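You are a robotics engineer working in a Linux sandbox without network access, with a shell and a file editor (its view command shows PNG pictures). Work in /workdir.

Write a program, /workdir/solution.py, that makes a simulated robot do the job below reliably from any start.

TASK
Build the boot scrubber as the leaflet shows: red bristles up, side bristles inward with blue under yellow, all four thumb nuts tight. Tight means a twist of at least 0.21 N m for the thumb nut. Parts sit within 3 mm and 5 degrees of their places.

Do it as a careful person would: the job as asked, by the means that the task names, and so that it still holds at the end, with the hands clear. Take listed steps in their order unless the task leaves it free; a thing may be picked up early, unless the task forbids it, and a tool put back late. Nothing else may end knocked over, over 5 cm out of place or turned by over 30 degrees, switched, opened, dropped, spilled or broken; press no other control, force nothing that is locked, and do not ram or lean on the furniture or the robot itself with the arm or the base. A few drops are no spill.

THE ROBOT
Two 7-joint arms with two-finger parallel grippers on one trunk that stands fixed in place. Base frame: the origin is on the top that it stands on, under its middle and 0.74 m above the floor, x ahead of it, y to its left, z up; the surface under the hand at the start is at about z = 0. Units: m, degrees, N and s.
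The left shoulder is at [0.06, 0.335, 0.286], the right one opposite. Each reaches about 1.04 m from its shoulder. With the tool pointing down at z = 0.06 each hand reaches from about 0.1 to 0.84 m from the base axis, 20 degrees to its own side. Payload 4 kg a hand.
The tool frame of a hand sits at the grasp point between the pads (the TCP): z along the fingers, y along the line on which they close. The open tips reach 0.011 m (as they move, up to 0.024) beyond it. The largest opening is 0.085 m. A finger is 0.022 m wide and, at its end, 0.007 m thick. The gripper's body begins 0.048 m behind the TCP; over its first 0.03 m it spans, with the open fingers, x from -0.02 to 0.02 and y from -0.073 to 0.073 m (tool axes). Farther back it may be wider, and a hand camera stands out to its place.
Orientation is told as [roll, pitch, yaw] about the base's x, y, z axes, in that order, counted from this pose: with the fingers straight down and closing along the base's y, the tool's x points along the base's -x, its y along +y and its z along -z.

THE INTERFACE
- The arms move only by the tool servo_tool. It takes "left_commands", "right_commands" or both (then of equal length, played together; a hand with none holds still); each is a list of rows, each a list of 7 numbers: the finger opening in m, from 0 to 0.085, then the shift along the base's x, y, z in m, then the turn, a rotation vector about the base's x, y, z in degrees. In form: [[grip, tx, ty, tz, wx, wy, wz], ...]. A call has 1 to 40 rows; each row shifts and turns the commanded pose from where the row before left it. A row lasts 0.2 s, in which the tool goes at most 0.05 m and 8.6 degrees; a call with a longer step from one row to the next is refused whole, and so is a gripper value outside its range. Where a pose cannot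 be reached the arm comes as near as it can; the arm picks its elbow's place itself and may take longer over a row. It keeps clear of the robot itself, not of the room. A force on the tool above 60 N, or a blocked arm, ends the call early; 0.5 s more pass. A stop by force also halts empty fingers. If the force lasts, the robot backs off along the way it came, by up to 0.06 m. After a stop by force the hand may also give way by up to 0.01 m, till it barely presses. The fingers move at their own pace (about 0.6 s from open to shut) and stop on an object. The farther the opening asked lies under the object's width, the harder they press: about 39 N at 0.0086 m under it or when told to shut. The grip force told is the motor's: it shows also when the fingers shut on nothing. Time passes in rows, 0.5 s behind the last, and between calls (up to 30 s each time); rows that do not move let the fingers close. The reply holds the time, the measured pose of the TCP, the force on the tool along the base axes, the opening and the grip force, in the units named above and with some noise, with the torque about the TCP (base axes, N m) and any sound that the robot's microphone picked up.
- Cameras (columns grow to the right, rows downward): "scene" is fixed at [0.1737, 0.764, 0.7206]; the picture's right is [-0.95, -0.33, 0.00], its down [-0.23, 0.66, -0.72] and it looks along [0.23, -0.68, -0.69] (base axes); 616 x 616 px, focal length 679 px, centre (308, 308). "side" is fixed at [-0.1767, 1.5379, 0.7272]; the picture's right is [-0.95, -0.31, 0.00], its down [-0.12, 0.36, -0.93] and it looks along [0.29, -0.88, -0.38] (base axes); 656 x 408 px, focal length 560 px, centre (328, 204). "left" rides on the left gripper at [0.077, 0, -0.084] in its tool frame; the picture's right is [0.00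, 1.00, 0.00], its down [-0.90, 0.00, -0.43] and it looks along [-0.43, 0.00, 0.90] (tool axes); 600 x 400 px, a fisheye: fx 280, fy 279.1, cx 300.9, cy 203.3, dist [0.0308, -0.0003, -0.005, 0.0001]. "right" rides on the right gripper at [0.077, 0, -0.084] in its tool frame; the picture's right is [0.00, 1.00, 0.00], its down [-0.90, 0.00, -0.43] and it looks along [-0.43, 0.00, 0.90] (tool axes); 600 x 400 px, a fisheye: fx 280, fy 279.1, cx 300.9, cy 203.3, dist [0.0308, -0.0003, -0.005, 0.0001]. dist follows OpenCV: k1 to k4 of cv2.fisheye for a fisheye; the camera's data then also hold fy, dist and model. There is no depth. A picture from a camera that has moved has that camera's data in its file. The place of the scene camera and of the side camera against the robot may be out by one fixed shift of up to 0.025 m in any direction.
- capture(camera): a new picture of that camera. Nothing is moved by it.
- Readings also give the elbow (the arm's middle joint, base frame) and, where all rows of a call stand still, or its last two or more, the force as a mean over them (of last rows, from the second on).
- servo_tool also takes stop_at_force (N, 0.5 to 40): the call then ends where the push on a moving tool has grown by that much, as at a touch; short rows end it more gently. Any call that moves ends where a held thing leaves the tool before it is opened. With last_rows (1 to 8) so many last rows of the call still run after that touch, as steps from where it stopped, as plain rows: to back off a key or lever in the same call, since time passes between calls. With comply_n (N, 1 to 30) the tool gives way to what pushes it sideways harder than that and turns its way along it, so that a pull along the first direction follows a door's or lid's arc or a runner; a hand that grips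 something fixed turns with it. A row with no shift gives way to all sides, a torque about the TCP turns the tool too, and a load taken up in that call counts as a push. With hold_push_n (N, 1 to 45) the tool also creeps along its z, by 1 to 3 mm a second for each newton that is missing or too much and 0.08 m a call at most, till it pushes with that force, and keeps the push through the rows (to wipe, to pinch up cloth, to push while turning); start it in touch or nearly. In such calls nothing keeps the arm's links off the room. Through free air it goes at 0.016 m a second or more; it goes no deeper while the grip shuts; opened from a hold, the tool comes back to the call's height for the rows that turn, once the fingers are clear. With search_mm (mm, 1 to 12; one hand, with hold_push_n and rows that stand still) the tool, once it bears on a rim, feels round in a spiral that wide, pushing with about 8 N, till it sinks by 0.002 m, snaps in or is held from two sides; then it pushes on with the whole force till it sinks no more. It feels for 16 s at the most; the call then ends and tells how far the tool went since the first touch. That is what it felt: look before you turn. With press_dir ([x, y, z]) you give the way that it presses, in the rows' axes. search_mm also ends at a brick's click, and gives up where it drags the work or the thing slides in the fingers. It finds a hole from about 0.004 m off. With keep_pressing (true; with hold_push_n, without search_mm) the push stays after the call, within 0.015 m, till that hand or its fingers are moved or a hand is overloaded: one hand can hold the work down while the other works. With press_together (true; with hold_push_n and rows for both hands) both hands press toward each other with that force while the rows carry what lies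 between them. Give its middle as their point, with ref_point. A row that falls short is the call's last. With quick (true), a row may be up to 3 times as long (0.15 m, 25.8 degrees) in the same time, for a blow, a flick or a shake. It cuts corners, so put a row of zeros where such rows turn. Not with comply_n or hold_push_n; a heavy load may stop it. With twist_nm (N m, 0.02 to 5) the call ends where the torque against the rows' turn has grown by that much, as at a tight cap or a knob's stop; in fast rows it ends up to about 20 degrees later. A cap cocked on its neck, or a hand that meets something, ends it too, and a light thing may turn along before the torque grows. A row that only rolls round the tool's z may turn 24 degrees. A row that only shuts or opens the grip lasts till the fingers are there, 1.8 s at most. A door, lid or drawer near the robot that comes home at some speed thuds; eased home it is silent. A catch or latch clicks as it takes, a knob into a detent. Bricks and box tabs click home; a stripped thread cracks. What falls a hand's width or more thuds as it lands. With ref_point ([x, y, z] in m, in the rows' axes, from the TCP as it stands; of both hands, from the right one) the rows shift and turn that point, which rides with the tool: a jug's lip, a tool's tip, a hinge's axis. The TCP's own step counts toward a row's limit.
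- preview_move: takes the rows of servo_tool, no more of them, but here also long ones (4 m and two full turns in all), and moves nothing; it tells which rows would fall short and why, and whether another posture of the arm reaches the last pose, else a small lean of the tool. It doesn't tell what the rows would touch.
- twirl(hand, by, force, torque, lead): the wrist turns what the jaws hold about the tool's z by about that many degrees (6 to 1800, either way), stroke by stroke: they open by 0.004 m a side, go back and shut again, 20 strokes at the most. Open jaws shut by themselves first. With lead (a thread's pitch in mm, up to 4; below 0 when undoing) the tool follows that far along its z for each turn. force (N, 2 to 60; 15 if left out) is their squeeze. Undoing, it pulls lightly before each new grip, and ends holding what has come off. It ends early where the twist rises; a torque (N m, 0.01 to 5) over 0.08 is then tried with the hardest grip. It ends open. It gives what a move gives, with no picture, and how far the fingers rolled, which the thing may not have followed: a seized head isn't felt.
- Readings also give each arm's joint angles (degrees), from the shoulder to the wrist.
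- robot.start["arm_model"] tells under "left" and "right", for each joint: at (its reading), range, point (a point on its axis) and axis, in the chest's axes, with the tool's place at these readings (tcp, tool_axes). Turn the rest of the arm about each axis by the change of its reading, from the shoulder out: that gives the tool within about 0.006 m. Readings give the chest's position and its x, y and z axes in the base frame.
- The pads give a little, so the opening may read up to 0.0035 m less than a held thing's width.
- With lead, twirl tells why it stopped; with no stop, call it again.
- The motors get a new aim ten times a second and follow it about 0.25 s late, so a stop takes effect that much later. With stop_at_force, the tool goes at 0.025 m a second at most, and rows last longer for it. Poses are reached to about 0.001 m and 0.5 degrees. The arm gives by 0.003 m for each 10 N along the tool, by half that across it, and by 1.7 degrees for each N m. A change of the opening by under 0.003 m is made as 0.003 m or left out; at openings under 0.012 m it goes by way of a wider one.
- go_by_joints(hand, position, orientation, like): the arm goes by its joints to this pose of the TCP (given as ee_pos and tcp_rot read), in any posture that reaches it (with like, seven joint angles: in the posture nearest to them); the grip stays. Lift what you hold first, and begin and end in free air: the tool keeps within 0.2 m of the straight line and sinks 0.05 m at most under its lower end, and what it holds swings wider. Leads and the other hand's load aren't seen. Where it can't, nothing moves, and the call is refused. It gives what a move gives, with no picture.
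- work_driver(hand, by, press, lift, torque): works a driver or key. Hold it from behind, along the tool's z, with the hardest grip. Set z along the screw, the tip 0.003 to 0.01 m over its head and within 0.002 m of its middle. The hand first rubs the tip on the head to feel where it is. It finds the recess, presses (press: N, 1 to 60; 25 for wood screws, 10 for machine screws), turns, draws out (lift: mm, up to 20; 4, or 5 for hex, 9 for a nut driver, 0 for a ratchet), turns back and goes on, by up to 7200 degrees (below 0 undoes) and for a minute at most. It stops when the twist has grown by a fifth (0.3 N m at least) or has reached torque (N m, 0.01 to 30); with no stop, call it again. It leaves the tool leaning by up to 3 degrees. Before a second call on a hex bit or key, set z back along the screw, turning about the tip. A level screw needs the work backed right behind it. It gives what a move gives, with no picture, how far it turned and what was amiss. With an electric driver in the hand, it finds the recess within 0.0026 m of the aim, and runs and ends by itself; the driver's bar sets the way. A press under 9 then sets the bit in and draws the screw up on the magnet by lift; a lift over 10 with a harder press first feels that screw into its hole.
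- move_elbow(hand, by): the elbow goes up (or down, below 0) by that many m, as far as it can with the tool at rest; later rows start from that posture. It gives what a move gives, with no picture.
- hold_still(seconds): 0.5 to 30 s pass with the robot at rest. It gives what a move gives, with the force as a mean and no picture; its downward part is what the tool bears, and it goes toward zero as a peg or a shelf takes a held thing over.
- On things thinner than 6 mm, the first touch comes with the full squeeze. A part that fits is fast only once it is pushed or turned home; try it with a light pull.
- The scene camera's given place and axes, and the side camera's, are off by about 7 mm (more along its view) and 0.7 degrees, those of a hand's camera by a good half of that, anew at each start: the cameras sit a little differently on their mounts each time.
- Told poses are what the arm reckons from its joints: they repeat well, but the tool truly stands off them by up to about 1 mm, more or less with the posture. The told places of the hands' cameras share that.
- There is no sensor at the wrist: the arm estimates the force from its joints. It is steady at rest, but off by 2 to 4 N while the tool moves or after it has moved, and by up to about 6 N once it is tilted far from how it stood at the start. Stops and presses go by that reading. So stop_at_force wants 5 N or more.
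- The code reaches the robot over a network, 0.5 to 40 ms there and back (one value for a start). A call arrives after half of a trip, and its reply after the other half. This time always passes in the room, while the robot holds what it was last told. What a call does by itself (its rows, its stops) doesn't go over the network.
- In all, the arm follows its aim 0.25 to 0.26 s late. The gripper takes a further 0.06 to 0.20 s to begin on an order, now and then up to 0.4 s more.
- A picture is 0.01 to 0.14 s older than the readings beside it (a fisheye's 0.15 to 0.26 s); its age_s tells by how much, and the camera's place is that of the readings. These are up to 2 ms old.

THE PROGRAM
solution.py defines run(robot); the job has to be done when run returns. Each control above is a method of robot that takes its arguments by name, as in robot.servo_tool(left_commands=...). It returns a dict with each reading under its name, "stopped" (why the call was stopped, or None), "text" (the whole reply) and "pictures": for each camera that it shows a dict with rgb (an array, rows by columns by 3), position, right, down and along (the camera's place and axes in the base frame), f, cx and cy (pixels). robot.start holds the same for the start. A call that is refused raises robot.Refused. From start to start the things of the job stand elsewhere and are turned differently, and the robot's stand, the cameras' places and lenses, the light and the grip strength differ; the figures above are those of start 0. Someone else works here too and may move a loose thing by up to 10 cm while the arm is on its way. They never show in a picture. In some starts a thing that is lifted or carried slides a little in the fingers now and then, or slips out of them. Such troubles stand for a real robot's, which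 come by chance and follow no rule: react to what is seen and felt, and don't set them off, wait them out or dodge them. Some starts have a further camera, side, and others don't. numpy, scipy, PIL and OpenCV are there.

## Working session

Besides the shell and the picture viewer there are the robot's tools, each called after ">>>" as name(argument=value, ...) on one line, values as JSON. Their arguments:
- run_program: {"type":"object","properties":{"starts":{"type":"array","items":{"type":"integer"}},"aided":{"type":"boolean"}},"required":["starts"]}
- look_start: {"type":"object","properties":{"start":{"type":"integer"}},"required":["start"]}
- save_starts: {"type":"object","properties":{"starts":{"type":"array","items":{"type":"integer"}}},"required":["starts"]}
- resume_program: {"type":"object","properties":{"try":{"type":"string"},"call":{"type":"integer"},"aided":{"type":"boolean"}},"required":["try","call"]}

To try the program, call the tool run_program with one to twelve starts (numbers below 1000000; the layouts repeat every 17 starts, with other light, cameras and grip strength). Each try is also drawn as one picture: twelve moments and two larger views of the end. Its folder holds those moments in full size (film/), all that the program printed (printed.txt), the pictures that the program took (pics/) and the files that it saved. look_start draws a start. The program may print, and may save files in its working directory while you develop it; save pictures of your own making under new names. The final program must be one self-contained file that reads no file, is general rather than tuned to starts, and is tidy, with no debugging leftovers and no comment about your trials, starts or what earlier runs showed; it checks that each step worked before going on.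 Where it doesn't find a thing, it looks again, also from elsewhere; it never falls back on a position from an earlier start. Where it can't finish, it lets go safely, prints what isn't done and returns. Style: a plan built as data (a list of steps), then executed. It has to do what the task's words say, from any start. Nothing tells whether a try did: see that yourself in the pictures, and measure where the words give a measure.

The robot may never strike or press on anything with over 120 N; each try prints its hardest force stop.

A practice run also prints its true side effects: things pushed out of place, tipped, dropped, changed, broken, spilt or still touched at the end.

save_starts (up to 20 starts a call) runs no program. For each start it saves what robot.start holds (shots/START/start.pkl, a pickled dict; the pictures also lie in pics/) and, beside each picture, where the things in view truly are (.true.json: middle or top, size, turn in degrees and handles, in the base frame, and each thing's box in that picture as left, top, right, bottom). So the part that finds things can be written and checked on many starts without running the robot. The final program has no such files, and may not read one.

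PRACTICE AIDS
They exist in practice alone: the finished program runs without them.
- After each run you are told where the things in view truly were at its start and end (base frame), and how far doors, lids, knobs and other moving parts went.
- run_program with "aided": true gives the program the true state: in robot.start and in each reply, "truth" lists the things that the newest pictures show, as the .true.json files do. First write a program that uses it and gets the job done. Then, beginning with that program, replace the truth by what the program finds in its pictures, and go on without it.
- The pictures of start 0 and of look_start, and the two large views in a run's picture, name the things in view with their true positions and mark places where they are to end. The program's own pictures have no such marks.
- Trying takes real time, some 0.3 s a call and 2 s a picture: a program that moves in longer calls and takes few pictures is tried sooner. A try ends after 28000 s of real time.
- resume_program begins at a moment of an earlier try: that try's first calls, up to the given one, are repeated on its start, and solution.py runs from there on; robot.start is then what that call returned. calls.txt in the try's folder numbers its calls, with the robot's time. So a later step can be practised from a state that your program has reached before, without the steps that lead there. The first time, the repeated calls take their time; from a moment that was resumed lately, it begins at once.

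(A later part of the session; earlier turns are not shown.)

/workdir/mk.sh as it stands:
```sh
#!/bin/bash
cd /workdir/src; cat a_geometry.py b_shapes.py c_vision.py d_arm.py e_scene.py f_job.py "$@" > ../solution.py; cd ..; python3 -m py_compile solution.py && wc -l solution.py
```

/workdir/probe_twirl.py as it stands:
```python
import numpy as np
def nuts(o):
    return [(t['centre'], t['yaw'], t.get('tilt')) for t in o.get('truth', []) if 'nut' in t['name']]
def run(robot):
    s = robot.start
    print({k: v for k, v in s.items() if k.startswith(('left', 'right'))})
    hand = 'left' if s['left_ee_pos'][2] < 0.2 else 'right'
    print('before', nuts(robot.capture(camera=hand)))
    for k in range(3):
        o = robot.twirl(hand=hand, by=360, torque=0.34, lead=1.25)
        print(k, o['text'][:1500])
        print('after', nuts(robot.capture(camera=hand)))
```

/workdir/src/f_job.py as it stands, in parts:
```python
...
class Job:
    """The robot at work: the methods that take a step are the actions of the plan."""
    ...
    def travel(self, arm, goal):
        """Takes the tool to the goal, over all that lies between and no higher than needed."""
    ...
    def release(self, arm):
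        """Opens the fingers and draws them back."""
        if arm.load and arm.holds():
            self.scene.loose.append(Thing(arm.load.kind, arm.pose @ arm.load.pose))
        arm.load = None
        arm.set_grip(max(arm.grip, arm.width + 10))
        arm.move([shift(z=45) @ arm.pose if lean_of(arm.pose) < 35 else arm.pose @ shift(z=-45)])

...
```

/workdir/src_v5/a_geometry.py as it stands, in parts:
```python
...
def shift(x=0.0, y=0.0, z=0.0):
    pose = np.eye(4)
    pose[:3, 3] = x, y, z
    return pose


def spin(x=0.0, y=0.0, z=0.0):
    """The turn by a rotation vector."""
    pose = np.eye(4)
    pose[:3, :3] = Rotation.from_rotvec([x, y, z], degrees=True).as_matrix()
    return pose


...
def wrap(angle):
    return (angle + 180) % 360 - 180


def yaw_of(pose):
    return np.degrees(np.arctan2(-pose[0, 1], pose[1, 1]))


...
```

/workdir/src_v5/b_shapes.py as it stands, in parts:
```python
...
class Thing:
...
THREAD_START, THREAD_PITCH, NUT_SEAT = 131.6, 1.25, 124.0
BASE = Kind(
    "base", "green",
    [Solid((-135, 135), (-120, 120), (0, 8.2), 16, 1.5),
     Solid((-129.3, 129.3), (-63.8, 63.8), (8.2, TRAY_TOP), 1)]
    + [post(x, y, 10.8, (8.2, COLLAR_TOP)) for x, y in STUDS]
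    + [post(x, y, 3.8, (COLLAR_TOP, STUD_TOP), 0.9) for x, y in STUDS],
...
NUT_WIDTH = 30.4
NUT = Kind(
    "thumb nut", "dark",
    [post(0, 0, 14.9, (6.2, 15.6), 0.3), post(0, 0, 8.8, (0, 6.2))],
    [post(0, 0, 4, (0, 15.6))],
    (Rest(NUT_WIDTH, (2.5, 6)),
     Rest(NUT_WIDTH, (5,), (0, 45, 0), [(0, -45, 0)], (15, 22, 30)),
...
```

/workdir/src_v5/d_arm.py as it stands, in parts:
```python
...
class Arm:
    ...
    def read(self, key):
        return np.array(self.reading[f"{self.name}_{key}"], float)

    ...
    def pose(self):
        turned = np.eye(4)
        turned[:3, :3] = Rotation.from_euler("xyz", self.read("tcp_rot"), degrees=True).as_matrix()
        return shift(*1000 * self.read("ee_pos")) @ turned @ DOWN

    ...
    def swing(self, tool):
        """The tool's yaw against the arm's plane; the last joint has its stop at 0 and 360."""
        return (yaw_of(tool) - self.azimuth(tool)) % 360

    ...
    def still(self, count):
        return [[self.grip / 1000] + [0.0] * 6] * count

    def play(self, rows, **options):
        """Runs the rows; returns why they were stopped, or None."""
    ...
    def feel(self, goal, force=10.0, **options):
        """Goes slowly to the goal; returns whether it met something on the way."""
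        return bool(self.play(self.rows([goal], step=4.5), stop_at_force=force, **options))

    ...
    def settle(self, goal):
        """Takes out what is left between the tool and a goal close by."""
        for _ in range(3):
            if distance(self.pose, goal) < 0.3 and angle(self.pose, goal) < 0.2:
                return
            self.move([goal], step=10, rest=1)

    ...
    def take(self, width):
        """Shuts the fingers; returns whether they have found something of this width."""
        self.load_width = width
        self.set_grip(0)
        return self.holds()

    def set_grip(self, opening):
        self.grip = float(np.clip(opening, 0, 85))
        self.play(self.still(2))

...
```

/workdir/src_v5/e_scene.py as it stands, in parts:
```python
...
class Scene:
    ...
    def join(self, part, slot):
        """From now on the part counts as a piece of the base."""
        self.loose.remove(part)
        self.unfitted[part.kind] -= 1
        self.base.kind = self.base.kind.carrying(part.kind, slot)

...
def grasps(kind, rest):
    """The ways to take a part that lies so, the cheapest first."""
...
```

>>> resume_program(try="023_start134", call=871, aided=true)

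```text
start 134: the program ran to its end; ended at 1296 s after 7 calls; force stops 0; side effects: none; picture: runs/024_start134/film.png
truly, at the start (base frame, m): boot scrubber base middle [0.337, 0.038, 0.071], turned -87.0 degrees; red bottom brush middle [0.432, 0.255, 0.02], turned -78.0 degrees; red bottom brush middle [0.432, -0.188, 0.02], turned -86.0 degrees; red bottom brush middle [0.501, 0.26, 0.02], turned -87.0 degrees; mud bar middle [0.503, -0.18, 0.022], turned -96.0 degrees; blue side brush middle [0.239, 0.224, 0.016], turned -98.0 degrees; yellow side brush middle [0.224, 0.323, 0.016], turned -92.0 degrees; clamp rail middle [0.24, 0.413, 0.006], turned -85.0 degrees; blue side brush middle [0.282, -0.143, 0.016], turned 92.0 degrees; yellow side brush middle [0.24, -0.226, 0.016], turned 92.0 degrees; clamp rail middle [0.311, -0.32, 0.006], turned -87.0 degrees; thumb nut middle [0.431, 0.36, 0.008], turned -104.0 degrees; thumb nut middle [0.553, 0.354, 0.008], turned -56.0 degrees; thumb nut middle [0.42, -0.27, 0.008], turned -90.0 degrees; thumb nut middle [0.604, -0.237, 0.008], turned -55.0 degrees; leaflet middle [0.624, 0.045, 0.14], turned -90.0 degrees
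truly, at the end (base frame, m): boot scrubber base middle [0.337, 0.039, 0.071], turned -87.0 degrees; red bottom brush middle [0.43, 0.043, 0.031], turned -87.0 degrees; red bottom brush middle [0.29, 0.037, 0.031], turned 93.0 degrees; red bottom brush middle [0.36, 0.04, 0.031], turned -87.0 degrees; mud bar middle [0.229, 0.033, 0.033], turned -87.0 degrees; blue side brush middle [0.333, 0.121, 0.064], turned -87.0 degrees; yellow side brush middle [0.333, 0.121, 0.096], turned -87.0 degrees; clamp rail middle [0.332, 0.132, 0.118], turned -87.0 degrees; blue side brush middle [0.341, -0.043, 0.064], turned 93.0 degrees; yellow side brush middle [0.341, -0.042, 0.096], turned 93.0 degrees; clamp rail middle [0.342, -0.053, 0.118], turned -87.0 degrees; thumb nut middle [0.261, 0.128, 0.132], turned -174.0 degrees; thumb nut middle [0.405, 0.135, 0.132], turned -134.0 degrees; thumb nut middle [0.27, -0.058, 0.132], turned -99.0 degrees; thumb nut middle [0.414, -0.05, 0.132], turned 8.0 degrees; leaflet middle [0.624, 0.045, 0.14], turned -90.0 degrees
6
right_grip_force: 0.1
right_joint angles: [-5.8, 10.0, 16.5, 104.8, -3.2, 65.6, 23.1]
right_elbow: [0.1341, -0.3431, 0.6999]
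chest position: [0.0002, -0.0001, 0.2859]
chest axes: [[1.0, 0.0, 0.0], [0.0, 1.0, 0.0], [0.0, 0.0, 1.0]]
fingers rolled: 1.0
strokes: 2
stopped: the twist at the wrist rose to the torque asked for
after [([0.261, 0.128, 0.132], -174.0, 0), ([0.405, 0.135, 0.132], -130.0, 0), ([0.27, -0.058, 0.132], -99.0, 0), ([0.414, -0.05, 0.132], 8.0, 0)]
1 t: 1284.2
left_ee_pos: [0.4058, 0.1364, 0.1494]
left_tcp_rot: [-0.1, 0.1, -146.6]
left_ft_force: [1.6, 2.8, -2.6]
left_mean force: [1.79, 2.68, -2.36]
left_wrist_torque: [-0.34, 0.11, 0.05]
left_grip_width: 0.0447
left_grip_force: 0.0
left_joint angles: [16.6, 24.5, -17.1, 109.1, 9.6, 47.8, -72.1]
left_elbow: [0.2269, 0.286, 0.6701]
right_ee_pos: [0.3995, -0.4499, 0.2605]
right_tcp_rot: [-0.1, 0.1, 179.7]
right_ft_force: [0.5, 0.9, -1.0]
right_mean force: [0.46, 0.89, -0.97]
right_wrist_torque: [-0.13, 0.2, 0.13]
right_grip_width: 0.0496
right_grip_force: 0.1
right_joint angles: [-5.8, 10.0, 16.5, 104.8, -3.2, 65.6, 23.1]
right_elbow: [0.1341, -0.3431, 0.6999]
chest position: [0.0002, -0.0001, 0.2859]
chest axes: [[1.0, 0.0, 0.0], [0.0, 1.0, 0.0], [0.0, 0.0, 1.0]]
fingers rolled: 1.0
strokes: 2
stopped: the twist at the wrist rose to the torque asked for
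after [([0.261, 0.128, 0.132], -174.0, 0), ([0.405, 0.135, 0.132], -132.0, 0), ([0.27, -0.058, 0.132], -99.0, 0), ([0.414, -0.05, 0.132], 8.0, 0)]
2 t: 1295.9
left_ee_pos: [0.4056, 0.136, 0.1488]
left_tcp_rot: [-0.2, 0.2, -148.8]
left_ft_force: [1.4, 0.5, -1.2]
left_mean force: [1.3, 0.7, -1.3]
left_wrist_torque: [-0.04, 0.1, 0.05]
left_grip_width: 0.0447
left_grip_force: 0.0
left_joint angles: [16.7, 24.6, -17.0, 109.1, 9.8, 47.7, -70.1]
left_elbow: [0.2271, 0.2862, 0.6693]
right_ee_pos: [0.3995, -0.4498, 0.2605]
right_tcp_rot: [-0.1, 0.1, 179.7]
right_ft_force: [0.4, 0.9, -1.0]
right_mean force: [0.48, 0.87, -0.99]
right_wrist_torque: [-0.13, 0.2, 0.13]
right_grip_width: 0.0496
right_grip_force: 0.1
right_joint angles: [-5.8, 10.0, 16.5, 104.8, -3.2, 65.6, 23.1]
right_elbow: [0.1341, -0.3431, 0.6999]
chest position: [0.0002, -0.0001, 0.2859]
chest axes: [[1.0, 0.0, 0.0], [0.0, 1.0, 0.0], [0.0, 0.0, 1.0]]
fingers rolled: 1.0
strokes: 2
stopped: the twist at the wrist rose to the torque asked for
after [([0.261, 0.128, 0.132], -174.0, 0), ([0.405, 0.135, 0.132], -134.0, 0), ([0.27, -0.058, 0.132], -99.0, 0), ([0.414, -0.05, 0.132], 8.0, 0)]
```

```bash
cd /workdir && cp solution.py probe_twirl.py && ./mk.sh && cmp solution.py solution_v5.py && cmp solution.py runs/023_start127/solution.py && echo "solution.py = version run in 023"; head -c 2500 runs/024_start134/printed.txt; echo; for r in runs/023_start*; do echo "$r: $(tr '\n' '|' < $r/printed.txt | cut -c1-330)"; done
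```

```text
1607 solution.py
solution.py = version run in 023
{'left_ee_pos': [0.4045, 0.1364, 0.1505], 'left_tcp_rot': [0.0, 0.2, -130.6], 'left_ft_force': [0.1, 3.0, -1.6], 'left_wrist_torque': [-0.43, -0.21, -0.11], 'left_grip_width': 0.0423, 'left_grip_force': 0.0, 'left_joint angles': [18.9, 23.9, -14.1, 109.4, 7.9, 47.6, -86.5], 'left_elbow': [0.222, 0.2812, 0.6709], 'right_ee_pos': [0.3995, -0.4498, 0.2605], 'right_tcp_rot': [-0.1, 0.1, 179.7], 'right_ft_force': [0.6, 1.0, -0.9], 'right_wrist_torque': [-0.15, 0.23, 0.12], 'right_grip_width': 0.0496, 'right_grip_force': 0.1, 'right_joint angles': [-5.8, 10.0, 16.5, 104.8, -3.2, 65.6, 23.1], 'right_elbow': [0.1341, -0.3431, 0.6999], "left joints allow a turn about the tool's z of": [320.0, -160.0]}
before [([0.261, 0.128, 0.132], -174.0, 0), ([0.404, 0.135, 0.132], -130.0, 0), ([0.27, -0.058, 0.132], -99.0, 0), ([0.414, -0.05, 0.132], 8.0, 0)]
0 t: 1272.8
left_ee_pos: [0.4056, 0.1364, 0.1499]
left_tcp_rot: [0.1, 0.1, -144.3]
left_ft_force: [0.9, 1.3, -1.5]
left_mean force: [1.12, 1.13, -1.31]
left_wrist_torque: [-0.17, -0.03, -0.01]
left_grip_width: 0.0461
left_grip_force: 0.2
left_joint angles: [16.6, 24.3, -17.0, 109.3, 9.5, 47.7, -74.2]
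left_elbow: [0.226, 0.286, 0.6699]
right_ee_pos: [0.3995, -0.4499, 0.2605]
right_tcp_rot: [-0.1, 0.1, 179.7]
right_ft_force: [0.5, 0.9, -1.0]
right_mean force: [0.5, 0.97, -0.98]
right_wrist_torque: [-0.16, 0.2, 0.14]
right_grip_width: 0.0496
right_grip_force: 0.1
right_joint angles: [-5.8, 10.0, 16.5, 104.8, -3.2, 65.6, 23.1]
right_elbow: [0.1341, -0.3431, 0.6999]
chest position: [0.0002, -0.0001, 0.2859]
chest axes: [[1.0, 0.0, 0.0], [0.0, 1.0, 0.0], [0.0, 0.0, 1.0]]
fingers rolled: 1.0
strokes: 2
stopped: the twist at the wrist rose to the torque asked for
after [([0.261, 0.128, 0.132], -174.0, 0), ([0.405, 0.135, 0.132], -130.0, 0), ([0.27, -0.058, 0.132], -99.0, 0), ([0.414, -0.05, 0.132], 8.0, 0)]
1 t: 1284.2
left_ee_pos: [0.4058, 0.1364, 0.1494]
left_tcp_rot: [-0.1, 0.1, -146.6]
left_ft_force: [1.6, 2.8, -2.6]
left_mean force: [1.79, 2.68, -2.36]
left_wrist_torque: [-0.34, 0.11, 0.05]
left_grip_width: 0.0447
left_grip_force: 0.0
left_joint angles: [16.6, 24.5, -17.1, 109.1, 9.6, 47.8, -72.1]
left_elbow: [0.2269, 0.286, 0.6701]
right_ee_pos: [0.3995, -0.4499, 0.2605]
right_tcp_rot: [-0.1, 0.1, 179.7]
right_ft_force: [0.5, 0.9, -1.0]
right_mean force: [0.46, 0.89, -0.97]
right_wrist_torque: [-0.13, 0.2, 0.13]
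right_grip_width: 0.0496
right_grip_force: 0.1
right_joint angles: [-5.8, 10.0, 16.5, 104.8, -3.2, 65.6, 23.1]
rig
runs/023_start127: The boot scrubber is built.|
runs/023_start128: The boot scrubber is built.|
runs/023_start129: fit red brush 3, bristles up: the right arm didn't get to its goal (stopped in row 4 (right hand): the held thing left the tool; the commanded pose is now the measured one)|fit blue brush 2: something is in the fingers' way|The boot scrubber is built.|
runs/023_start130: The boot scrubber is built.|
runs/023_start131: The boot scrubber is built.|
runs/023_start132: fit rail 2: the left arm didn't get to its goal (stopped in row 7 (left hand): the held thing left the tool; the commanded pose is now the measured one)|fit rail 2: the rail is no longer where it was|The boot scrubber is built.|
runs/023_start133: screw on thumb nut 2: the thumb nut didn't come along|screw on thumb nut 2: the thumb nut is no longer where it was|The boot scrubber is built.|
runs/023_start134: fit red brush 3, bristles up: the red brush is no longer where it was|check that nut 4 is tight: the thumb nut doesn't get tight|The boot scrubber is built.|
runs/023_start135: The boot scrubber is built.|
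runs/023_start136: fit red brush 2, bristles up: something is in the fingers' way|The boot scrubber is built.|
runs/023_start137: The boot scrubber is built.|
runs/023_start138: fit red brush 2, bristles up: the red brush is no longer where it was|The boot scrubber is built.|
```

```bash
cd /workdir && cat > dev/final_measure.py <<'EOF'
import numpy as np
# true end poses reported for run 023 (x, y in mm, yaw)
E = {
127: dict(base=(235,38,-86), red=[(258,40,-85),(328,44,-86),(189,34,-86)], bar=[(127,30,-86)], blue=[(229,120,-86),(240,-44,94)], yellow=[(230,120,-86),(240,-44,94)], rail=[(242,-55,-86),(229,130,94)], nut=[(156,125),(300,136),(170,-60),(314,-50)]),
128: dict(base=(292,45,-87), red=[(315,46,93),(384,49,-88),(244,42,-87)], bar=[(184,40,-87)], blue=[(288,127,-87),(296,-37,92)], yellow=[(287,127,-87),(295,-36,93)], rail=[(288,138,-87),(296,-47,-87)], nut=[(216,135),(359,141),(224,-51),(368,-44)]),
129: dict(base=(327,43,-96), red=[(420,33,-96),(280,48,-96),(349,41,-96)], bar=[(219,55,-96)], blue=[(335,124,-96),(319,-38,84)], yellow=[(335,124,-96),(318,-39,84)], rail=[(317,-50,-96),(336,135,-96)], nut=[(265,143),(408,128),(245,-42),(389,-57)]),
130: dict(base=(303,41,-94), red=[(326,39,-94),(256,45,-95),(396,34,-95)], bar=[(195,50,-95)], blue=[(310,123,-94),(297,-40,86)], yellow=[(309,123,-94),(296,-40,86)], rail=[(309,134,-94),(295,-51,-94)], nut=[(238,139),(382,129),(224,-46),(368,-57)]),
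131: dict(base=(300,41,-94), red=[(253,44,-94),(393,35,86),(322,40,-94)], bar=[(192,48,-94)], blue=[(305,123,-94),(294,-40,86)], yellow=[(305,124,-94),(295,-41,86)], rail=[(306,134,-94),(293,-51,-94)], nut=[(234,139),(378,129),(222,-47),(365,-57)]),
132: dict(base=(276,44,-86), red=[(299,46,-86),(229,40,-86),(368,51,-85)], bar=[(168,36,-86)], blue=[(270,126,-86),(281,-38,94)], yellow=[(270,126,-86),(283,-38,94)], rail=[(269,137,-86),(282,-49,-86)], nut=[(197,131),(341,142),(354,-44),(211,-54)]),
133: dict(base=(327,59,-89), red=[(279,59,-89),(350,60,-89),(420,62,91)], bar=[(219,57,-88)], blue=[(325,142,-89),(329,-22,91)], yellow=[(325,141,-88),(329,-22,91)], rail=[(324,153,-89),(329,-34,-89)], nut=[(253,151),(397,154),(257,-35),(401,-32)]),
134: dict(base=(337,39,-87), red=[(430,43,-87),(290,37,93),(360,40,-87)], bar=[(229,33,-87)], blue=[(333,121,-87),(341,-43,93)], yellow=[(333,121,-87),(341,-42,93)], rail=[(332,132,-87),(342,-53,-87)], nut=[(261,128),(404,135),(270,-58),(414,-50)]),
135: dict(base=(332,45,-91), red=[(425,44,89),(285,46,-91),(355,44,-91)], bar=[(224,46,-91)], blue=[(333,128,-91),(330,-37,89)], yellow=[(334,127,-91),(331,-36,89)], rail=[(331,-48,-91),(334,138,89)], nut=[(262,139),(406,137),(259,-47),(403,-49)]),
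136: dict(base=(302,45,-90), red=[(395,44,-90),(325,45,-91),(255,44,90)], bar=[(194,45,-91)], blue=[(303,127,-90),(301,-38,90)], yellow=[(303,127,-90),(301,-37,89)], rail=[(303,138,-90),(301,-48,-91)], nut=[(229,-48),(230,138),(373,-49),(374,137)]),
137: dict(base=(336,8,-88), red=[(429,11,92),(289,7,-88),(359,9,-88)], bar=[(228,5,-88)], blue=[(334,90,-88),(338,-73,92)], yellow=[(333,91,-88),(338,-73,92)], rail=[(333,102,-88),(339,-84,-88)], nut=[(261,99),(405,104),(267,-87),(411,-82)]),
138: dict(base=(314,52,-93), red=[(267,55,87),(338,51,-93),(407,47,-94)], bar=[(206,59,-94)], blue=[(320,135,-93),(309,-30,86)], yellow=[(319,134,-93),(309,-30,86)], rail=[(320,145,-93),(309,-41,-94)], nut=[(392,141),(248,149),(237,-36),(381,-45)]),
}
P = dict(red=[(93,0),(23,0),(-47,0)], bar=[(-108,0)], blue=[(0,82),(0,-82)], yellow=[(0,82),(0,-82)], rail=[(0,93),(0,-93)], nut=[(x,y) for x in (-72,72) for y in (-93,93)])
for s, e in E.items():
    bx, by, yaw = e['base']; a = np.radians(yaw + 90); R = np.array([[np.cos(a), np.sin(a)], [-np.sin(a), np.cos(a)]])
    off = ang = 0; used = set()
    for k, slots in P.items():
        for p in e[k]:
            q = R @ (np.array(p[:2]) - (bx, by)); d = np.linalg.norm(np.array(slots) - q, axis=1)
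            off = max(off, d.min()); used.add((k, d.argmin()))
            if len(p) == 3: ang = max(ang, abs((p[2] - yaw + 90) % 180 - 90))
    print(s, f'places filled {len(used)}/14, worst offset {off:.1f} mm, worst turn {ang} deg')
EOF
python3 dev/final_measure.py
```

```text
127 places filled 14/14, worst offset 1.1 mm, worst turn 1 deg
128 places filled 14/14, worst offset 1.6 mm, worst turn 1 deg
129 places filled 14/14, worst offset 1.0 mm, worst turn 0 deg
130 places filled 14/14, worst offset 1.7 mm, worst turn 1 deg
131 places filled 14/14, worst offset 1.4 mm, worst turn 0 deg
132 places filled 14/14, worst offset 1.3 mm, worst turn 1 deg
133 places filled 14/14, worst offset 1.7 mm, worst turn 1 deg
134 places filled 14/14, worst offset 0.9 mm, worst turn 0 deg
135 places filled 14/14, worst offset 1.1 mm, worst turn 0 deg
136 places filled 14/14, worst offset 1.4 mm, worst turn 1 deg
137 places filled 14/14, worst offset 1.3 mm, worst turn 0 deg
138 places filled 14/14, worst offset 2.0 mm, worst turn 1 deg
```

```bash
cd /workdir && cat > src/x_tight.py <<'EOF'


def run(robot):
    job = Job(robot); scene = job.scene
    scene.base = Thing(BASE, shift(300, 41) @ spin(z=-4))
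    def nut_yaw(arm):
        T = [t for t in robot.capture(camera=arm.name).get('truth', []) if 'nut' in t['name']]
        return min(T, key=lambda t: np.linalg.norm(np.array(t['centre']) * 1000 - arm.pose[:3, 3]))['yaw'] if T else None
    for x, y in [(234, 139), (378, 129), (222, -47), (365, -57)]:
        nut = shift(x, y, NUT_SEAT)
        tool = nut @ grasps(NUT, NUT.rests[0])[0].held
        arm = job.arms[y > 41]
        tool = tool @ spin(z=arm.swing(tool) - 180 - 60)
        arm.grip = NUT_WIDTH + 12
        job.travel(arm, shift(z=25) @ tool)
        arm.feel(tool); arm.settle(tool); arm.take(NUT_WIDTH); arm.play(arm.still(3))
        t0, y0, n0 = arm.read('wrist_torque')[2], yaw_of(arm.pose), nut_yaw(arm)
        rows = []
        for k in range(8):
            arm.play([[0.0, 0, 0, 0, 0, 0, -1.0]] + arm.still(2))
            torque = arm.read('wrist_torque')[2] - t0
            rows.append(f"{wrap(yaw_of(arm.pose) - y0):.1f}/{torque:.2f}/{nut_yaw(arm) - n0:.0f}")
            if abs(torque) > 0.55: break
        print('nut', x, y, 'hand deg / N m / nut deg:', ' '.join(rows))
        job.release(arm)
EOF
./mk.sh x_tight.py
```

```text
1632 solution.py
```

>>> resume_program(try="023_start131", call=902, aided=true)

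```text
start 131: the program ran to its end; ended at 1480 s after 111 calls; force stops 0; side effects: none; picture: runs/025_start131/film.png
truly, at the start (base frame, m): boot scrubber base middle [0.3, 0.041, 0.071], turned -94.0 degrees; red bottom brush middle [0.438, 0.254, 0.02], turned -91.0 degrees; red bottom brush middle [0.434, -0.157, 0.02], turned -88.0 degrees; red bottom brush middle [0.497, 0.25, 0.02], turned -90.0 degrees; mud bar middle [0.495, -0.158, 0.022], turned -101.0 degrees; blue side brush middle [0.271, 0.22, 0.016], turned -92.0 degrees; yellow side brush middle [0.293, 0.33, 0.016], turned -110.0 degrees; clamp rail middle [0.362, 0.431, 0.006], turned -94.0 degrees; blue side brush middle [0.264, -0.135, 0.016], turned 88.0 degrees; yellow side brush middle [0.29, -0.232, 0.016], turned 97.0 degrees; clamp rail middle [0.306, -0.342, 0.006], turned -89.0 degrees; thumb nut middle [0.437, 0.368, 0.008], turned -83.0 degrees; thumb nut middle [0.592, 0.323, 0.008], turned -109.0 degrees; thumb nut middle [0.422, -0.271, 0.008], turned -90.0 degrees; thumb nut middle [0.514, -0.284, 0.008], turned -98.0 degrees; leaflet middle [0.619, 0.045, 0.14], turned -90.0 degrees
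truly, at the end (base frame, m): boot scrubber base middle [0.3, 0.041, 0.071], turned -94.0 degrees; red bottom brush middle [0.253, 0.044, 0.031], turned -94.0 degrees; red bottom brush middle [0.393, 0.035, 0.031], turned 86.0 degrees; red bottom brush middle [0.322, 0.04, 0.031], turned -94.0 degrees; mud bar middle [0.192, 0.048, 0.033], turned -94.0 degrees; blue side brush middle [0.305, 0.123, 0.064], turned -94.0 degrees; yellow side brush middle [0.305, 0.124, 0.096], turned -94.0 degrees; clamp rail middle [0.306, 0.134, 0.118], turned -94.0 degrees; blue side brush middle [0.294, -0.04, 0.064], turned 86.0 degrees; yellow side brush middle [0.295, -0.041, 0.096], turned 86.0 degrees; clamp rail middle [0.293, -0.051, 0.118], turned -94.0 degrees; thumb nut middle [0.234, 0.139, 0.132], turned -165.0 degrees; thumb nut middle [0.378, 0.129, 0.132], turned 123.0 degrees; thumb nut middle [0.222, -0.047, 0.132], turned -68.0 degrees; thumb nut middle [0.365, -0.057, 0.132], turned -98.0 degrees; leaflet middle [0.619, 0.045, 0.14], turned -90.0 degrees
nut 234 139 hand deg / N m / nut deg: -0.8/0.24/0 -1.8/0.23/0 -2.8/0.23/0 -3.8/0.28/0 -4.8/0.31/0 -5.8/0.33/0 -7.0/-0.02/0 -8.1/0.14/0
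nut 378 129 hand deg / N m / nut deg: -0.8/0.23/0 -1.7/0.08/0 -2.8/0.06/0 -3.7/0.10/0 -4.8/-0.14/0 -5.8/0.00/0 -6.5/0.01/0 -7.4/0.14/0
nut 222 -47 hand deg / N m / nut deg: -0.5/0.21/0 -1.3/0.36/-1 -2.6/0.25/-1 -3.7/0.27/-1 -4.5/0.32/-1 -5.6/0.18/-1 -6.7/0.30/-2 -7.6/0.28/-2
nut 365 -57 hand deg / N m / nut deg: -0.5/0.18/0 -1.4/0.28/0 -2.5/0.22/0 -3.3/0.39/-1 -4.2/0.30/-1 -5.3/0.53/-1 -6.1/0.18/-1 -7.4/0.39/-2
```

```bash
cd /workdir && ./mk.sh && cmp solution.py runs/023_start127/solution.py && echo "solution.py restored = version run in 023"
```

```text
1607 solution.py
solution.py restored = version run in 023
```

```bash
cd /workdir && cat > src/x_tight.py <<'EOF'


def run(robot):
    job = Job(robot); scene = job.scene
    scene.base = Thing(BASE, shift(300, 41) @ spin(z=-4))
    def nut_yaw(arm):
        T = [t for t in robot.capture(camera=arm.name).get('truth', []) if 'nut' in t['name']]
        return min(T, key=lambda t: np.linalg.norm(np.array(t['centre']) * 1000 - arm.pose[:3, 3]))['yaw'] if T else None
    def mean(arm, n=25):
        v = []
        for _ in range(n):
            arm.play(arm.still(1)); v.append(arm.read('wrist_torque')[2])
        return np.mean(v), np.std(v) / np.sqrt(n)
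    def turn(arm, by):
        arm.play([[arm.grip / 1000, 0, 0, 0, 0, 0, by / 4]] * 4 + arm.still(1))
    for x, y in [(234, 139), (378, 129), (222, -47), (365, -57)]:
        nut = shift(x, y, NUT_SEAT)
        tool = nut @ grasps(NUT, NUT.rests[0])[0].held
        arm = job.arms[y > 41]
        tool = tool @ spin(z=arm.swing(tool) - 180 - 60)
        arm.grip = NUT_WIDTH + 12
        job.travel(arm, shift(z=25) @ tool)
        arm.feel(tool); arm.settle(tool)
        turn(arm, -4)
        t0, e0 = mean(arm); n0 = nut_yaw(arm)
        turn(arm, -4)
        rows = [f"free air {mean(arm)[0] - t0:+.2f} (se {e0:.2f});"]
        arm.take(NUT_WIDTH)
        for k in range(5):
            turn(arm, -4)
            rows.append(f"{mean(arm)[0] - t0:+.2f}/{nut_yaw(arm) - n0:.0f}")
        arm.set_grip(NUT_WIDTH + 12)
        rows.append(f"; opened {mean(arm)[0] - t0:+.2f}")
        print('nut', x, y, 'N m / nut deg:', ' '.join(rows))
        job.release(arm)
EOF
./mk.sh x_tight.py
```

```text
1642 solution.py
```

>>> resume_program(try="023_start131", call=902, aided=true)

```text
start 131: the program ran to its end; ended at 2060 s after 896 calls; force stops 0; side effects: none; picture: runs/026_start131/film.png
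truly, at the start (base frame, m): boot scrubber base middle [0.3, 0.041, 0.071], turned -94.0 degrees; red bottom brush middle [0.438, 0.254, 0.02], turned -91.0 degrees; red bottom brush middle [0.434, -0.157, 0.02], turned -88.0 degrees; red bottom brush middle [0.497, 0.25, 0.02], turned -90.0 degrees; mud bar middle [0.495, -0.158, 0.022], turned -101.0 degrees; blue side brush middle [0.271, 0.22, 0.016], turned -92.0 degrees; yellow side brush middle [0.293, 0.33, 0.016], turned -110.0 degrees; clamp rail middle [0.362, 0.431, 0.006], turned -94.0 degrees; blue side brush middle [0.264, -0.135, 0.016], turned 88.0 degrees; yellow side brush middle [0.29, -0.232, 0.016], turned 97.0 degrees; clamp rail middle [0.306, -0.342, 0.006], turned -89.0 degrees; thumb nut middle [0.437, 0.368, 0.008], turned -83.0 degrees; thumb nut middle [0.592, 0.323, 0.008], turned -109.0 degrees; thumb nut middle [0.422, -0.271, 0.008], turned -90.0 degrees; thumb nut middle [0.514, -0.284, 0.008], turned -98.0 degrees; leaflet middle [0.619, 0.045, 0.14], turned -90.0 degrees
truly, at the end (base frame, m): boot scrubber base middle [0.3, 0.041, 0.071], turned -94.0 degrees; red bottom brush middle [0.253, 0.044, 0.031], turned -94.0 degrees; red bottom brush middle [0.393, 0.035, 0.031], turned 86.0 degrees; red bottom brush middle [0.322, 0.04, 0.031], turned -94.0 degrees; mud bar middle [0.192, 0.048, 0.033], turned -94.0 degrees; blue side brush middle [0.305, 0.123, 0.064], turned -94.0 degrees; yellow side brush middle [0.305, 0.124, 0.096], turned -94.0 degrees; clamp rail middle [0.307, 0.134, 0.118], turned -94.0 degrees; blue side brush middle [0.295, -0.04, 0.064], turned 86.0 degrees; yellow side brush middle [0.295, -0.041, 0.096], turned 86.0 degrees; clamp rail middle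 [0.293, -0.051, 0.118], turned -94.0 degrees; thumb nut middle [0.234, 0.139, 0.132], turned -166.0 degrees; thumb nut middle [0.378, 0.129, 0.132], turned 123.0 degrees; thumb nut middle [0.222, -0.047, 0.132], turned -70.0 degrees; thumb nut middle [0.365, -0.057, 0.132], turned -96.0 degrees; leaflet middle [0.619, 0.045, 0.14], turned -90.0 degrees
nut 234 139 N m / nut deg: free air -0.08 (se 0.00); -0.17/0 +0.09/0 +0.05/-1 -0.04/-1 +0.03/-1 ; opened +0.05
nut 378 129 N m / nut deg: free air +0.04 (se 0.00); +0.25/0 +0.28/0 -0.06/-1 -0.06/-1 +0.05/-1 ; opened -0.06
nut 222 -47 N m / nut deg: free air -0.04 (se 0.00); +0.02/0 -0.00/0 +0.09/0 +0.16/-1 +0.25/-4 ; opened +0.13
nut 365 -57 N m / nut deg: free air -0.02 (se 0.00); +0.05/-1 +0.03/-1 -0.06/-1 -0.15/-1 -0.17/0 ; opened -0.14
```

```bash
cd /workdir && ./mk.sh && cmp solution.py runs/023_start127/solution.py && echo "solution.py restored = version run in 023"
```

```text
1607 solution.py
solution.py restored = version run in 023
```

```bash
cd /workdir; ls . dev | head -120; ls -d runs/* | sed 's/_start.*//' | uniq -c | tr '\n' ' '; echo; grep -l -i "twirl" runs/00[0-9]*/solution.py | head -20
```

```text
.:
__pycache__
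dev
mk.sh
pics
probe_twirl.py
runs
shots
solution.py
solution_v5.py
src
src_v0
src_v1
src_v2
src_v3
src_v4
src_v5
start0

dev:
a.png
b.png
b1.py
b2.py
b3.py
b4.py
b5.py
b6.py
b7.py
b8.py
bar.pkl
bar_first.pkl
cases.py
core0.py
data.py
det.py
det0.pkl
det1.pkl
detsum.py
dims.py
dsum.py
ed.py
fb2.py
final_measure.py
fitbase.py
gsum.py
lay.py
lib0.py
m.py
m2.py
m3.py
m4.py
nov.py
s1.py
s2.py
s3.py
s4.py
s5.py
s6.py
show.py
t1.py
t10.py
t11.py
t12.py
t13.py
t14.py
t2.py
t3.py
t4.py
t5.py
t6.py
t7.py
t8.py
t9.py
v.py
vis0.py
w.py
      1 runs/002       1 runs/003       2 runs/004       1 runs/005       1 runs/006       1 runs/007       1 runs/008       2 runs/009      12 runs/010       1 runs/011       2 runs/012       8 runs/013      12 runs/014      12 runs/015      12 runs/016       1 runs/017       1 runs/018       1 runs/019       1 runs/020      12 runs/021      12 runs/022      12 runs/023       1 runs/024       1 runs/025       1 runs/026 
runs/006_start0/solution.py
```

```bash
cd /workdir && for r in $(ls -d runs/00[0-9]*); do n=$(grep -c twirl $r/calls.txt 2>/dev/null); [ "$n" != "0" ] && echo "$r twirls $n, torque args: $(grep -o 'torque=[A-Za-z0-9.]*' $r/solution.py | sort -u | tr '\n' ' ') $(grep -h '^TIGHT' $r/solution.py)"; done | head -40
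```

```text
runs/006_start0 twirls 3, torque args: torque=0.3  
```

```bash
cd /workdir && for r in runs/006_start0 runs/007_start* runs/008_start*; do echo "== $r"; tail -25 $r/solution.py | cut -c1-220; echo "--"; cat $r/printed.txt $r/log.txt 2>/dev/null | grep -i -n "twirl\|twist\|rolled\|torque\|roll " | cut -c1-240 | tail -14; done
```

```text
== runs/006_start0
    jobs=[('red',0.0343,0.056,B(23,0),-90,0.009,0.15),('mud',0.0425,0.025,B(-108,0),-90,0.009,0.15),('blue',0.031,0.07,B(0,-93),-180,0.046,0.15),('yellow',0.031,0.07,B(0,-93),-180,0.078,0.15),('clamp',0.026,0.045,B(0,-93
    for n,z,g,q,yaw,zf,zc in jobs:
        t=T[n]; c=np.array(t['centre'][:2]); a=t['yaw']
        y={'red':a,'mud':a,'blue':a-270,'yellow':a-270,'clamp':a-90,'thumb':-180}[n]
        tilt=0
        if n=='clamp': tilt=-15
        if n=='yellow': tilt=0
        print('=====',n)
        goto(R,[*c,0.2],y,tilt,g); goto(R,[*c,0.11],y,tilt,settle=2); shot(R,n+'0')
        goto(R,[*c,z],y,tilt,settle=2); shot(R,n+'1')
        goto(R,[*c,z],y,tilt,0.0,settle=5); shot(R,n+'2'); w=R.last['right_grip_width']
        if n in('blue','yellow') and w<0.04: print('narrow')
        goto(R,[*c,z+zc],y,tilt,settle=2); shot(R,n+'3'); R.last=robot.hold_still(seconds=0.5); R.show('weight')
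        if n in('blue','yellow'): q=B(0,-93+12*(w>0.04))
        goto(R,[*q,z+zc],yaw+by,tilt,settle=2); shot(R,n+'4')
        top=0.022 if n in('red','mud') else 0.145
        goto(R,[*q,z+top],yaw+by,tilt,settle=3); shot(R,n+'5')
        R.go([*q,z+zf-0.003],n=min(40,int((top-zf+0.003)/0.002)),stop_at_force=10); print('depth',R.last['right_ee_pos'][2]-z,'want',zf, [v for k,v in R.last.items() if 'sound' in k or 'hear' in k]); R.sync(); shot(R,n+'
        if n=='thumb':
            for i in range(6):
                o=robot.twirl(hand='right',by=1080,lead=1.25,torque=0.3); R.last=o; R.show('twirl'); print(o['text'].split('chest axes')[1]); print([ (k,v) for k,v in o.items() if 'twirl' in k or 'roll' in k]); print([t 
                if o['stopped']: break
            R.sync()
        R.go(g=min(0.085,w+0.014),settle=3); R.go(R.p+[0,0,0.2-R.p[2]+0.02],settle=1); shot(R,n+'7')
    sys.stdout.flush()
--
119:twirl right t 193.8 cmd [ 0.23   -0.0486  0.1584] pos [0.2294, -0.0487, 0.1553] [-0.8, -0.1, 79.6] F [-0.8, -0.7, 0.0] T [-0.01, 0.01, 0.06] w 0.0447 0.2 stop None
121:fingers rolled: 820.0
123:[('fingers rolled', 820.0)]
125:twirl right t 253.3 cmd [ 0.23   -0.0486  0.1584] pos [0.2295, -0.0487, 0.1541] [0.1, 0.8, 79.5] F [0.3, -0.7, 0.2] T [-0.05, 0.32, 0.02] w 0.0452 0.1 stop None
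127:fingers rolled: 720.0
129:[('fingers rolled', 720.0)]
131:twirl right t 324.0 cmd [ 0.23   -0.0486  0.1584] pos [0.2293, -0.0486, 0.1522] [0.5, -0.6, -148.9] F [-1.4, 0.7, -0.4] T [0.16, -0.06, -0.1] w 0.0452 0.0 stop the twist at the wrist rose to the torque asked for
133:fingers rolled: 629.0
135:stopped: the twist at the wrist rose to the torque asked for
136:[('fingers rolled', 629.0)]
== runs/007_start0
def run(robot):
    quiet()
    import time
    R=Arm(robot,'right'); t0=time.time()
    def st(tag,o):
        R.last=o; n=[t for t in o['truth'] if 'nut' in t['name'] and t['centre'][2]>0.1]; b=[t for t in o['truth'] if 'base' in t['name']]
        print(tag,int(time.time()-t0),o['t'],o['right_ee_pos'],o['right_tcp_rot'],o['right_joint angles'][6],'F',o['right_ft_force'],'Tz',o['right_wrist_torque'][2],o['right_grip_width'],o['right_grip_force'],[(t['centre
    def rows(g,a,n): return [[g,0,0,0,0,0,a/n]]*n
    def S(r,**k): return robot.servo_tool(right_commands=r,**k)
    robot.capture(camera='right')
    st('0',S(rows(0,0,1)))
    st('a',S(rows(0,-96,4),twist_nm=0.15))
    for i in range(9):
        j=R.last['right_joint angles'][6]; back=130-j; n=int(np.ceil(back/23.5))
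        st('back',S(rows(0.04,0,2)+rows(0.04,back,n)))
        R.sync(); z=0.1584-0.00125*(96+i*280)/360-0.0005
        st('close',S([[0.04,0.2297-R.p[0],-0.0486-R.p[1],z-R.p[2],0,0,0]]+rows(0,0,2)))
        o=S(rows(0,-280,12),twist_nm=0.15); st('turn',o)
        if o['stopped'] and z<0.153: break
    st('hold',robot.hold_still(seconds=0.5))
    st('open',S(rows(0.04,0,2)+rows(0.04,60,3)))
    st('close',S(rows(0,0,4)))
    for i in range(14):
        st('step',S(rows(0,-2 if i<8 else -4,1)+rows(0,0,2)))
    st('open',S(rows(0.04,0,3)))
--
14:turn 114 173.6 [0.2304, -0.0489, 0.1548] [-0.4, 0.0, 171.3] -59.6 F [1.2, 0.5, 0.5] Tz 0.09 0.0307 38.4 [([0.23, -0.049, 0.136], -74.0), ([0.302, 0.044, 0.071], -90.0)] stopped in row 8 (right hand): the torque grew by the amount asked; 
17:turn 134 181.2 [0.2301, -0.0484, 0.1542] [-0.7, -0.1, -98.8] 18.1 F [-0.4, -0.2, 0.3] Tz -0.05 0.03 38.5 [([0.23, -0.049, 0.135], -174.0), ([0.302, 0.044, 0.071], -90.0)] stopped in row 5 (right hand): the torque grew by the amount asked
20:turn 146 186.1 [0.2295, -0.0484, 0.1528] [-0.9, 0.2, -5.7] 62.4 F [0.4, 1.3, 2.2] Tz 0.18 0.0307 38.2 [([0.23, -0.049, 0.135], 167.0), ([0.302, 0.044, 0.071], -90.0)] stopped in row 2 (right hand): the torque grew by the amount asked; th
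== runs/008_start0
    A.yaw=yaw; A.send(rows+[[A.g,0,0,0,0,0,0]]*settle,**k); A.show(); print('   ',A.last[A.hand+'_joint angles'],A.last[A.hand+'_elbow'])
def shot(A,name):
    o=A.snap(name); o['reading']=A.last; pickle.dump(o,open(name+'.pkl','wb'))
def run(robot):
    quiet()
    import time
    R=Arm(robot,'right'); t0=time.time()
    def st(tag,o):
        R.last=o; n=[t for t in o['truth'] if 'nut' in t['name'] and t['centre'][2]>0.1]; b=[t for t in o['truth'] if 'base' in t['name']]
        print(tag,int(time.time()-t0),o['t'],o['right_ee_pos'][2],o['right_tcp_rot'],o['right_joint angles'][6],o['right_elbow'][2],'F',o['right_ft_force'],'Tz',o['right_wrist_torque'][2],o['right_grip_width'],[(t['centr
    def rows(g,a,n): return [[g,0,0,0,0,0,a/n]]*n
    def S(r,**k): return robot.servo_tool(right_commands=r,**k)
    robot.capture(camera='right')
    st('a',S(rows(0,-140,6),twist_nm=0.4))
    for i in range(9):
        z=0.1584-0.00125*(140+i*280)/360-0.0005; R.sync()
        st('back',S(rows(0.04,0,1)+rows(0.04,280,12)+[[0.04,0,0,z-R.p[2],0,0,0]]+rows(0,0,1)))
        o=S(rows(0,-280,12),twist_nm=0.4); st('turn',o)
        if o['stopped']: break
    st('hold',robot.hold_still(seconds=0.5))
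    st('open',S(rows(0.04,0,1)+rows(0.04,60,3)))
    st('close',S(rows(0,0,3)))
    for i in range(22):
        st('step',S(rows(0,-1 if i<6 else -3,1)+rows(0,0,2)))
    st('open',S(rows(0.04,0,3)))
--
```

```bash
cd /workdir && grep -h "twirl\|STEP check\|STEP screw\|  roll z" runs/013_start*/log.txt runs/010_start*/log.txt | cut -c1-200 | head -70
```

```text
[1035 47 t650.6] STEP screw on thumb nut 1
[1466 48 t790.6]     roll z 148.9 sw 87 T [-0.23, 0.31, -0.22] [ 1.4  1.1 -0.3] stopped in row 11 (right hand): the torque grew by the amount asked; the command
[1507 48 t799.1]     twirl 1.0 2 the twist at the wrist rose to the torque asked for [([0.236, -0.044, 0.132], -57.0)]
[1517 48 t818.2] STEP screw on thumb nut 2
[1899 49 t959.7]     roll z 149.0 sw 71 T [0.39, -0.15, -0.42] [-0.4 -1.3  0.8] stopped in row 12 (right hand): the torque grew by the amount asked; the command
[1947 49 t967.6]     twirl 1.0 2 the twist at the wrist rose to the torque asked for [([0.379, -0.054, 0.132], -83.0)]
[1960 49 t987.2] STEP screw on thumb nut 3
[2421 50 t1137.4]     roll z 150.5 sw 91 T [-0.34, -0.08, -0.16] [-3.1  2.2  3.1] stopped in row 11 (left hand): the torque grew by the amount asked; the commande
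[2478 50 t1146.3]     twirl 1.0 2 the twist at the wrist rose to the torque asked for [([0.25, 0.142, 0.132], -166.0)]
[2492 50 t1165.4] STEP screw on thumb nut 4
[2871 51 t1306.2]     roll z 148.6 sw 86 T [0.29, 0.13, -0.36] [-2.7  0.9  0.4] stopped in row 11 (left hand): the torque grew by the amount asked; the commande
[2928 51 t1314.8]     twirl 1.0 2 the twist at the wrist rose to the torque asked for [([0.393, 0.131, 0.132], -179.0)]
[2942 51 t1333.6] STEP check that nut 4 is tight
[2999 51 t1345.2]     twirl 1.0 2 the twist at the wrist rose to the torque asked for [([0.393, 0.131, 0.132], 176.0)]
[3001 51 t1359.2] STEP check that nut 3 is tight
[3051 51 t1368.4]     twirl 1.0 2 the twist at the wrist rose to the torque asked for [([0.25, 0.142, 0.132], -167.0)]
[3053 51 t1382.2] STEP check that nut 2 is tight
[3120 52 t1399.4]     twirl 1.0 2 the twist at the wrist rose to the torque asked for [([0.379, -0.054, 0.132], -83.0)]
[3123 52 t1413.3] STEP check that nut 1 is tight
[3172 52 t1423.6]     twirl 1.0 2 the twist at the wrist rose to the torque asked for [([0.236, -0.043, 0.132], -59.0)]
[1025 52 t618.5] STEP screw on thumb nut 1
[1557 53 t774.4]     roll z 148.9 sw 78 T [-0.28, -0.09, -0.32] [-1.4 -0.6 -1. ] stopped in row 11 (right hand): the torque grew by the amount asked; the command
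[1621 53 t783.0]     twirl 1.0 2 the twist at the wrist rose to the torque asked for [([0.211, -0.039, 0.132], -86.0)]
[1633 53 t802.2] STEP screw on thumb nut 2
[2083 54 t965.8]     roll z 148.7 sw 70 T [-0.34, 0.25, -0.69] [-1.2  0.6  1.6] stopped in row 12 (right hand): the torque grew by the amount asked; the command
[2150 54 t974.8]     twirl 2.0 2 the twist at the wrist rose to the torque asked for [([0.353, -0.057, 0.132], -77.0)]
[2162 54 t993.7] STEP screw on thumb nut 3
[2664 55 t1155.2]     roll z 148.9 sw 90 T [0.13, -0.06, -0.21] [-1.3 -0.9 -1.7] stopped in row 11 (left hand): the torque grew by the amount asked; the commande
[2725 55 t1164.1]     twirl 11.0 2 the twist at the wrist rose to the torque asked for [([0.234, 0.146, 0.132], -146.0)]
[2737 55 t1184.0] STEP screw on thumb nut 4
[3142 56 t1323.3]     roll z 149.0 sw 87 T [-0.3, -0.13, -0.28] [-4.  -0.1 -1. ] stopped in row 11 (left hand): the torque grew by the amount asked; the commande
[3192 56 t1331.7]     twirl 1.0 2 the twist at the wrist rose to the torque asked for [([0.377, 0.127, 0.132], -149.0)]
[3204 56 t1350.6] STEP check that nut 4 is tight
[3253 56 t1363.4]     twirl 1.0 2 the twist at the wrist rose to the torque asked for [([0.377, 0.127, 0.132], -150.0)]
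[3255 56 t1376.9] STEP check that nut 3 is tight
[3302 57 t1386.1]     twirl 1.0 2 the twist at the wrist rose to the torque asked for [([0.234, 0.146, 0.132], -144.0)]
[3304 57 t1400.5] STEP check that nut 2 is tight
[3349 57 t1417.8]     twirl 1.0 2 the twist at the wrist rose to the torque asked for [([0.353, -0.057, 0.132], -77.0)]
[3352 57 t1431.9] STEP check that nut 1 is tight
[3410 57 t1442.0]     twirl 1.0 2 the twist at the wrist rose to the torque asked for [([0.211, -0.039, 0.132], -87.0)]
[903 37 t529.8] STEP screw on thumb nut 1
[1375 38 t682.5]     roll z 150.9 sw 94 T [-0.54, -0.03, -0.27] [-0.7  2.  -0.2] stopped in row 11 (right hand): the torque grew by the amount asked; the command
[1430 38 t691.0]     twirl 1.0 2 the twist at the wrist rose to the torque asked for [([0.209, -0.054, 0.132], -67.0)]
[1439 38 t710.5] STEP screw on thumb nut 2
[1787 39 t853.2]     roll z 151.6 sw 106 T [-0.56, 0.02, -0.42] [ 0.4  1.3 -1.4] stopped in row 10 (right hand): the torque grew by the amount asked; the command
[1837 39 t861.6]     twirl 1.0 2 the twist at the wrist rose to the torque asked for [([0.352, -0.038, 0.132], -89.0)]
[1847 39 t880.9] STEP screw on thumb nut 3
[2306 40 t1036.4]     roll z 149.5 sw 87 T [0.26, 0.21, -0.38] [ 0.3  0.4 -1.2] stopped in row 11 (left hand): the torque grew by the amount asked; the commande
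[2349 40 t1044.5]     twirl 0.0 2 the twist at the wrist rose to the torque asked for [([0.188, 0.131, 0.132], 164.0)]
[2360 40 t1063.8] STEP screw on thumb nut 4
[2778 42 t1210.5]     roll z 149.1 sw 95 T [0.05, -0.05, -0.36] [-0.2 -1.7  0.3] stopped in row 11 (left hand): the torque grew by the amount asked; the commande
[2829 42 t1218.7]     twirl 1.0 2 the twist at the wrist rose to the torque asked for [([0.33, 0.148, 0.132], 157.0)]
[2841 42 t1238.0] STEP check that nut 4 is tight
[2894 42 t1248.6]     twirl 1.0 2 the twist at the wrist rose to the torque asked for [([0.33, 0.148, 0.132], 147.0)]
[2897 42 t1262.4] STEP check that nut 3 is tight
[2952 42 t1271.7]     twirl 0.0 2 the twist at the wrist rose to the torque asked for [([0.187, 0.131, 0.132], 159.0)]
[2955 42 t1285.3] STEP check that nut 2 is tight
[3014 42 t1294.2]     twirl 12.0 2 the twist at the wrist rose to the torque asked for [([0.352, -0.037, 0.132], -93.0)]
[3017 42 t1309.7] STEP check that nut 1 is tight
[3083 42 t1329.1]     twirl 1.0 2 the twist at the wrist rose to the torque asked for [([0.209, -0.054, 0.132], -62.0)]
[1010 41 t590.5] STEP screw on thumb nut 1
[1511 42 t741.1]     roll z 148.8 sw 76 T [0.25, -0.21, -0.31] [-2.  -1.1  1.7] stopped in row 12 (right hand): the torque grew by the amount asked; the command
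[1556 42 t750.0]     twirl 1.0 2 the twist at the wrist rose to the torque asked for [([0.172, -0.061, 0.132], -84.0)]
[1566 42 t769.1] STEP screw on thumb nut 2
[1086 88 t623.1] STEP screw on thumb nut 1
[1564 89 t772.9]     roll z 149.1 sw 83 T [0.24, 0.18, -0.24] [-1.9 -0.1  1.1] stopped in row 12 (right hand): the torque grew by the amount asked; the command
[1626 89 t781.6]     twirl 1.0 2 the twist at the wrist rose to the torque asked for [([0.225, -0.051, 0.132], -90.0)]
[1638 89 t800.7] STEP screw on thumb nut 2
[2046 90 t946.6]     roll z 149.2 sw 72 T [0.19, 0.26, -0.25] [-0.6 -0.6  1.3] stopped in row 11 (right hand): the torque grew by the amount asked; the command
[2124 90 t955.9]     twirl 1.0 2 the twist at the wrist rose to the torque asked for [([0.369, -0.044, 0.132], -112.0)]
```

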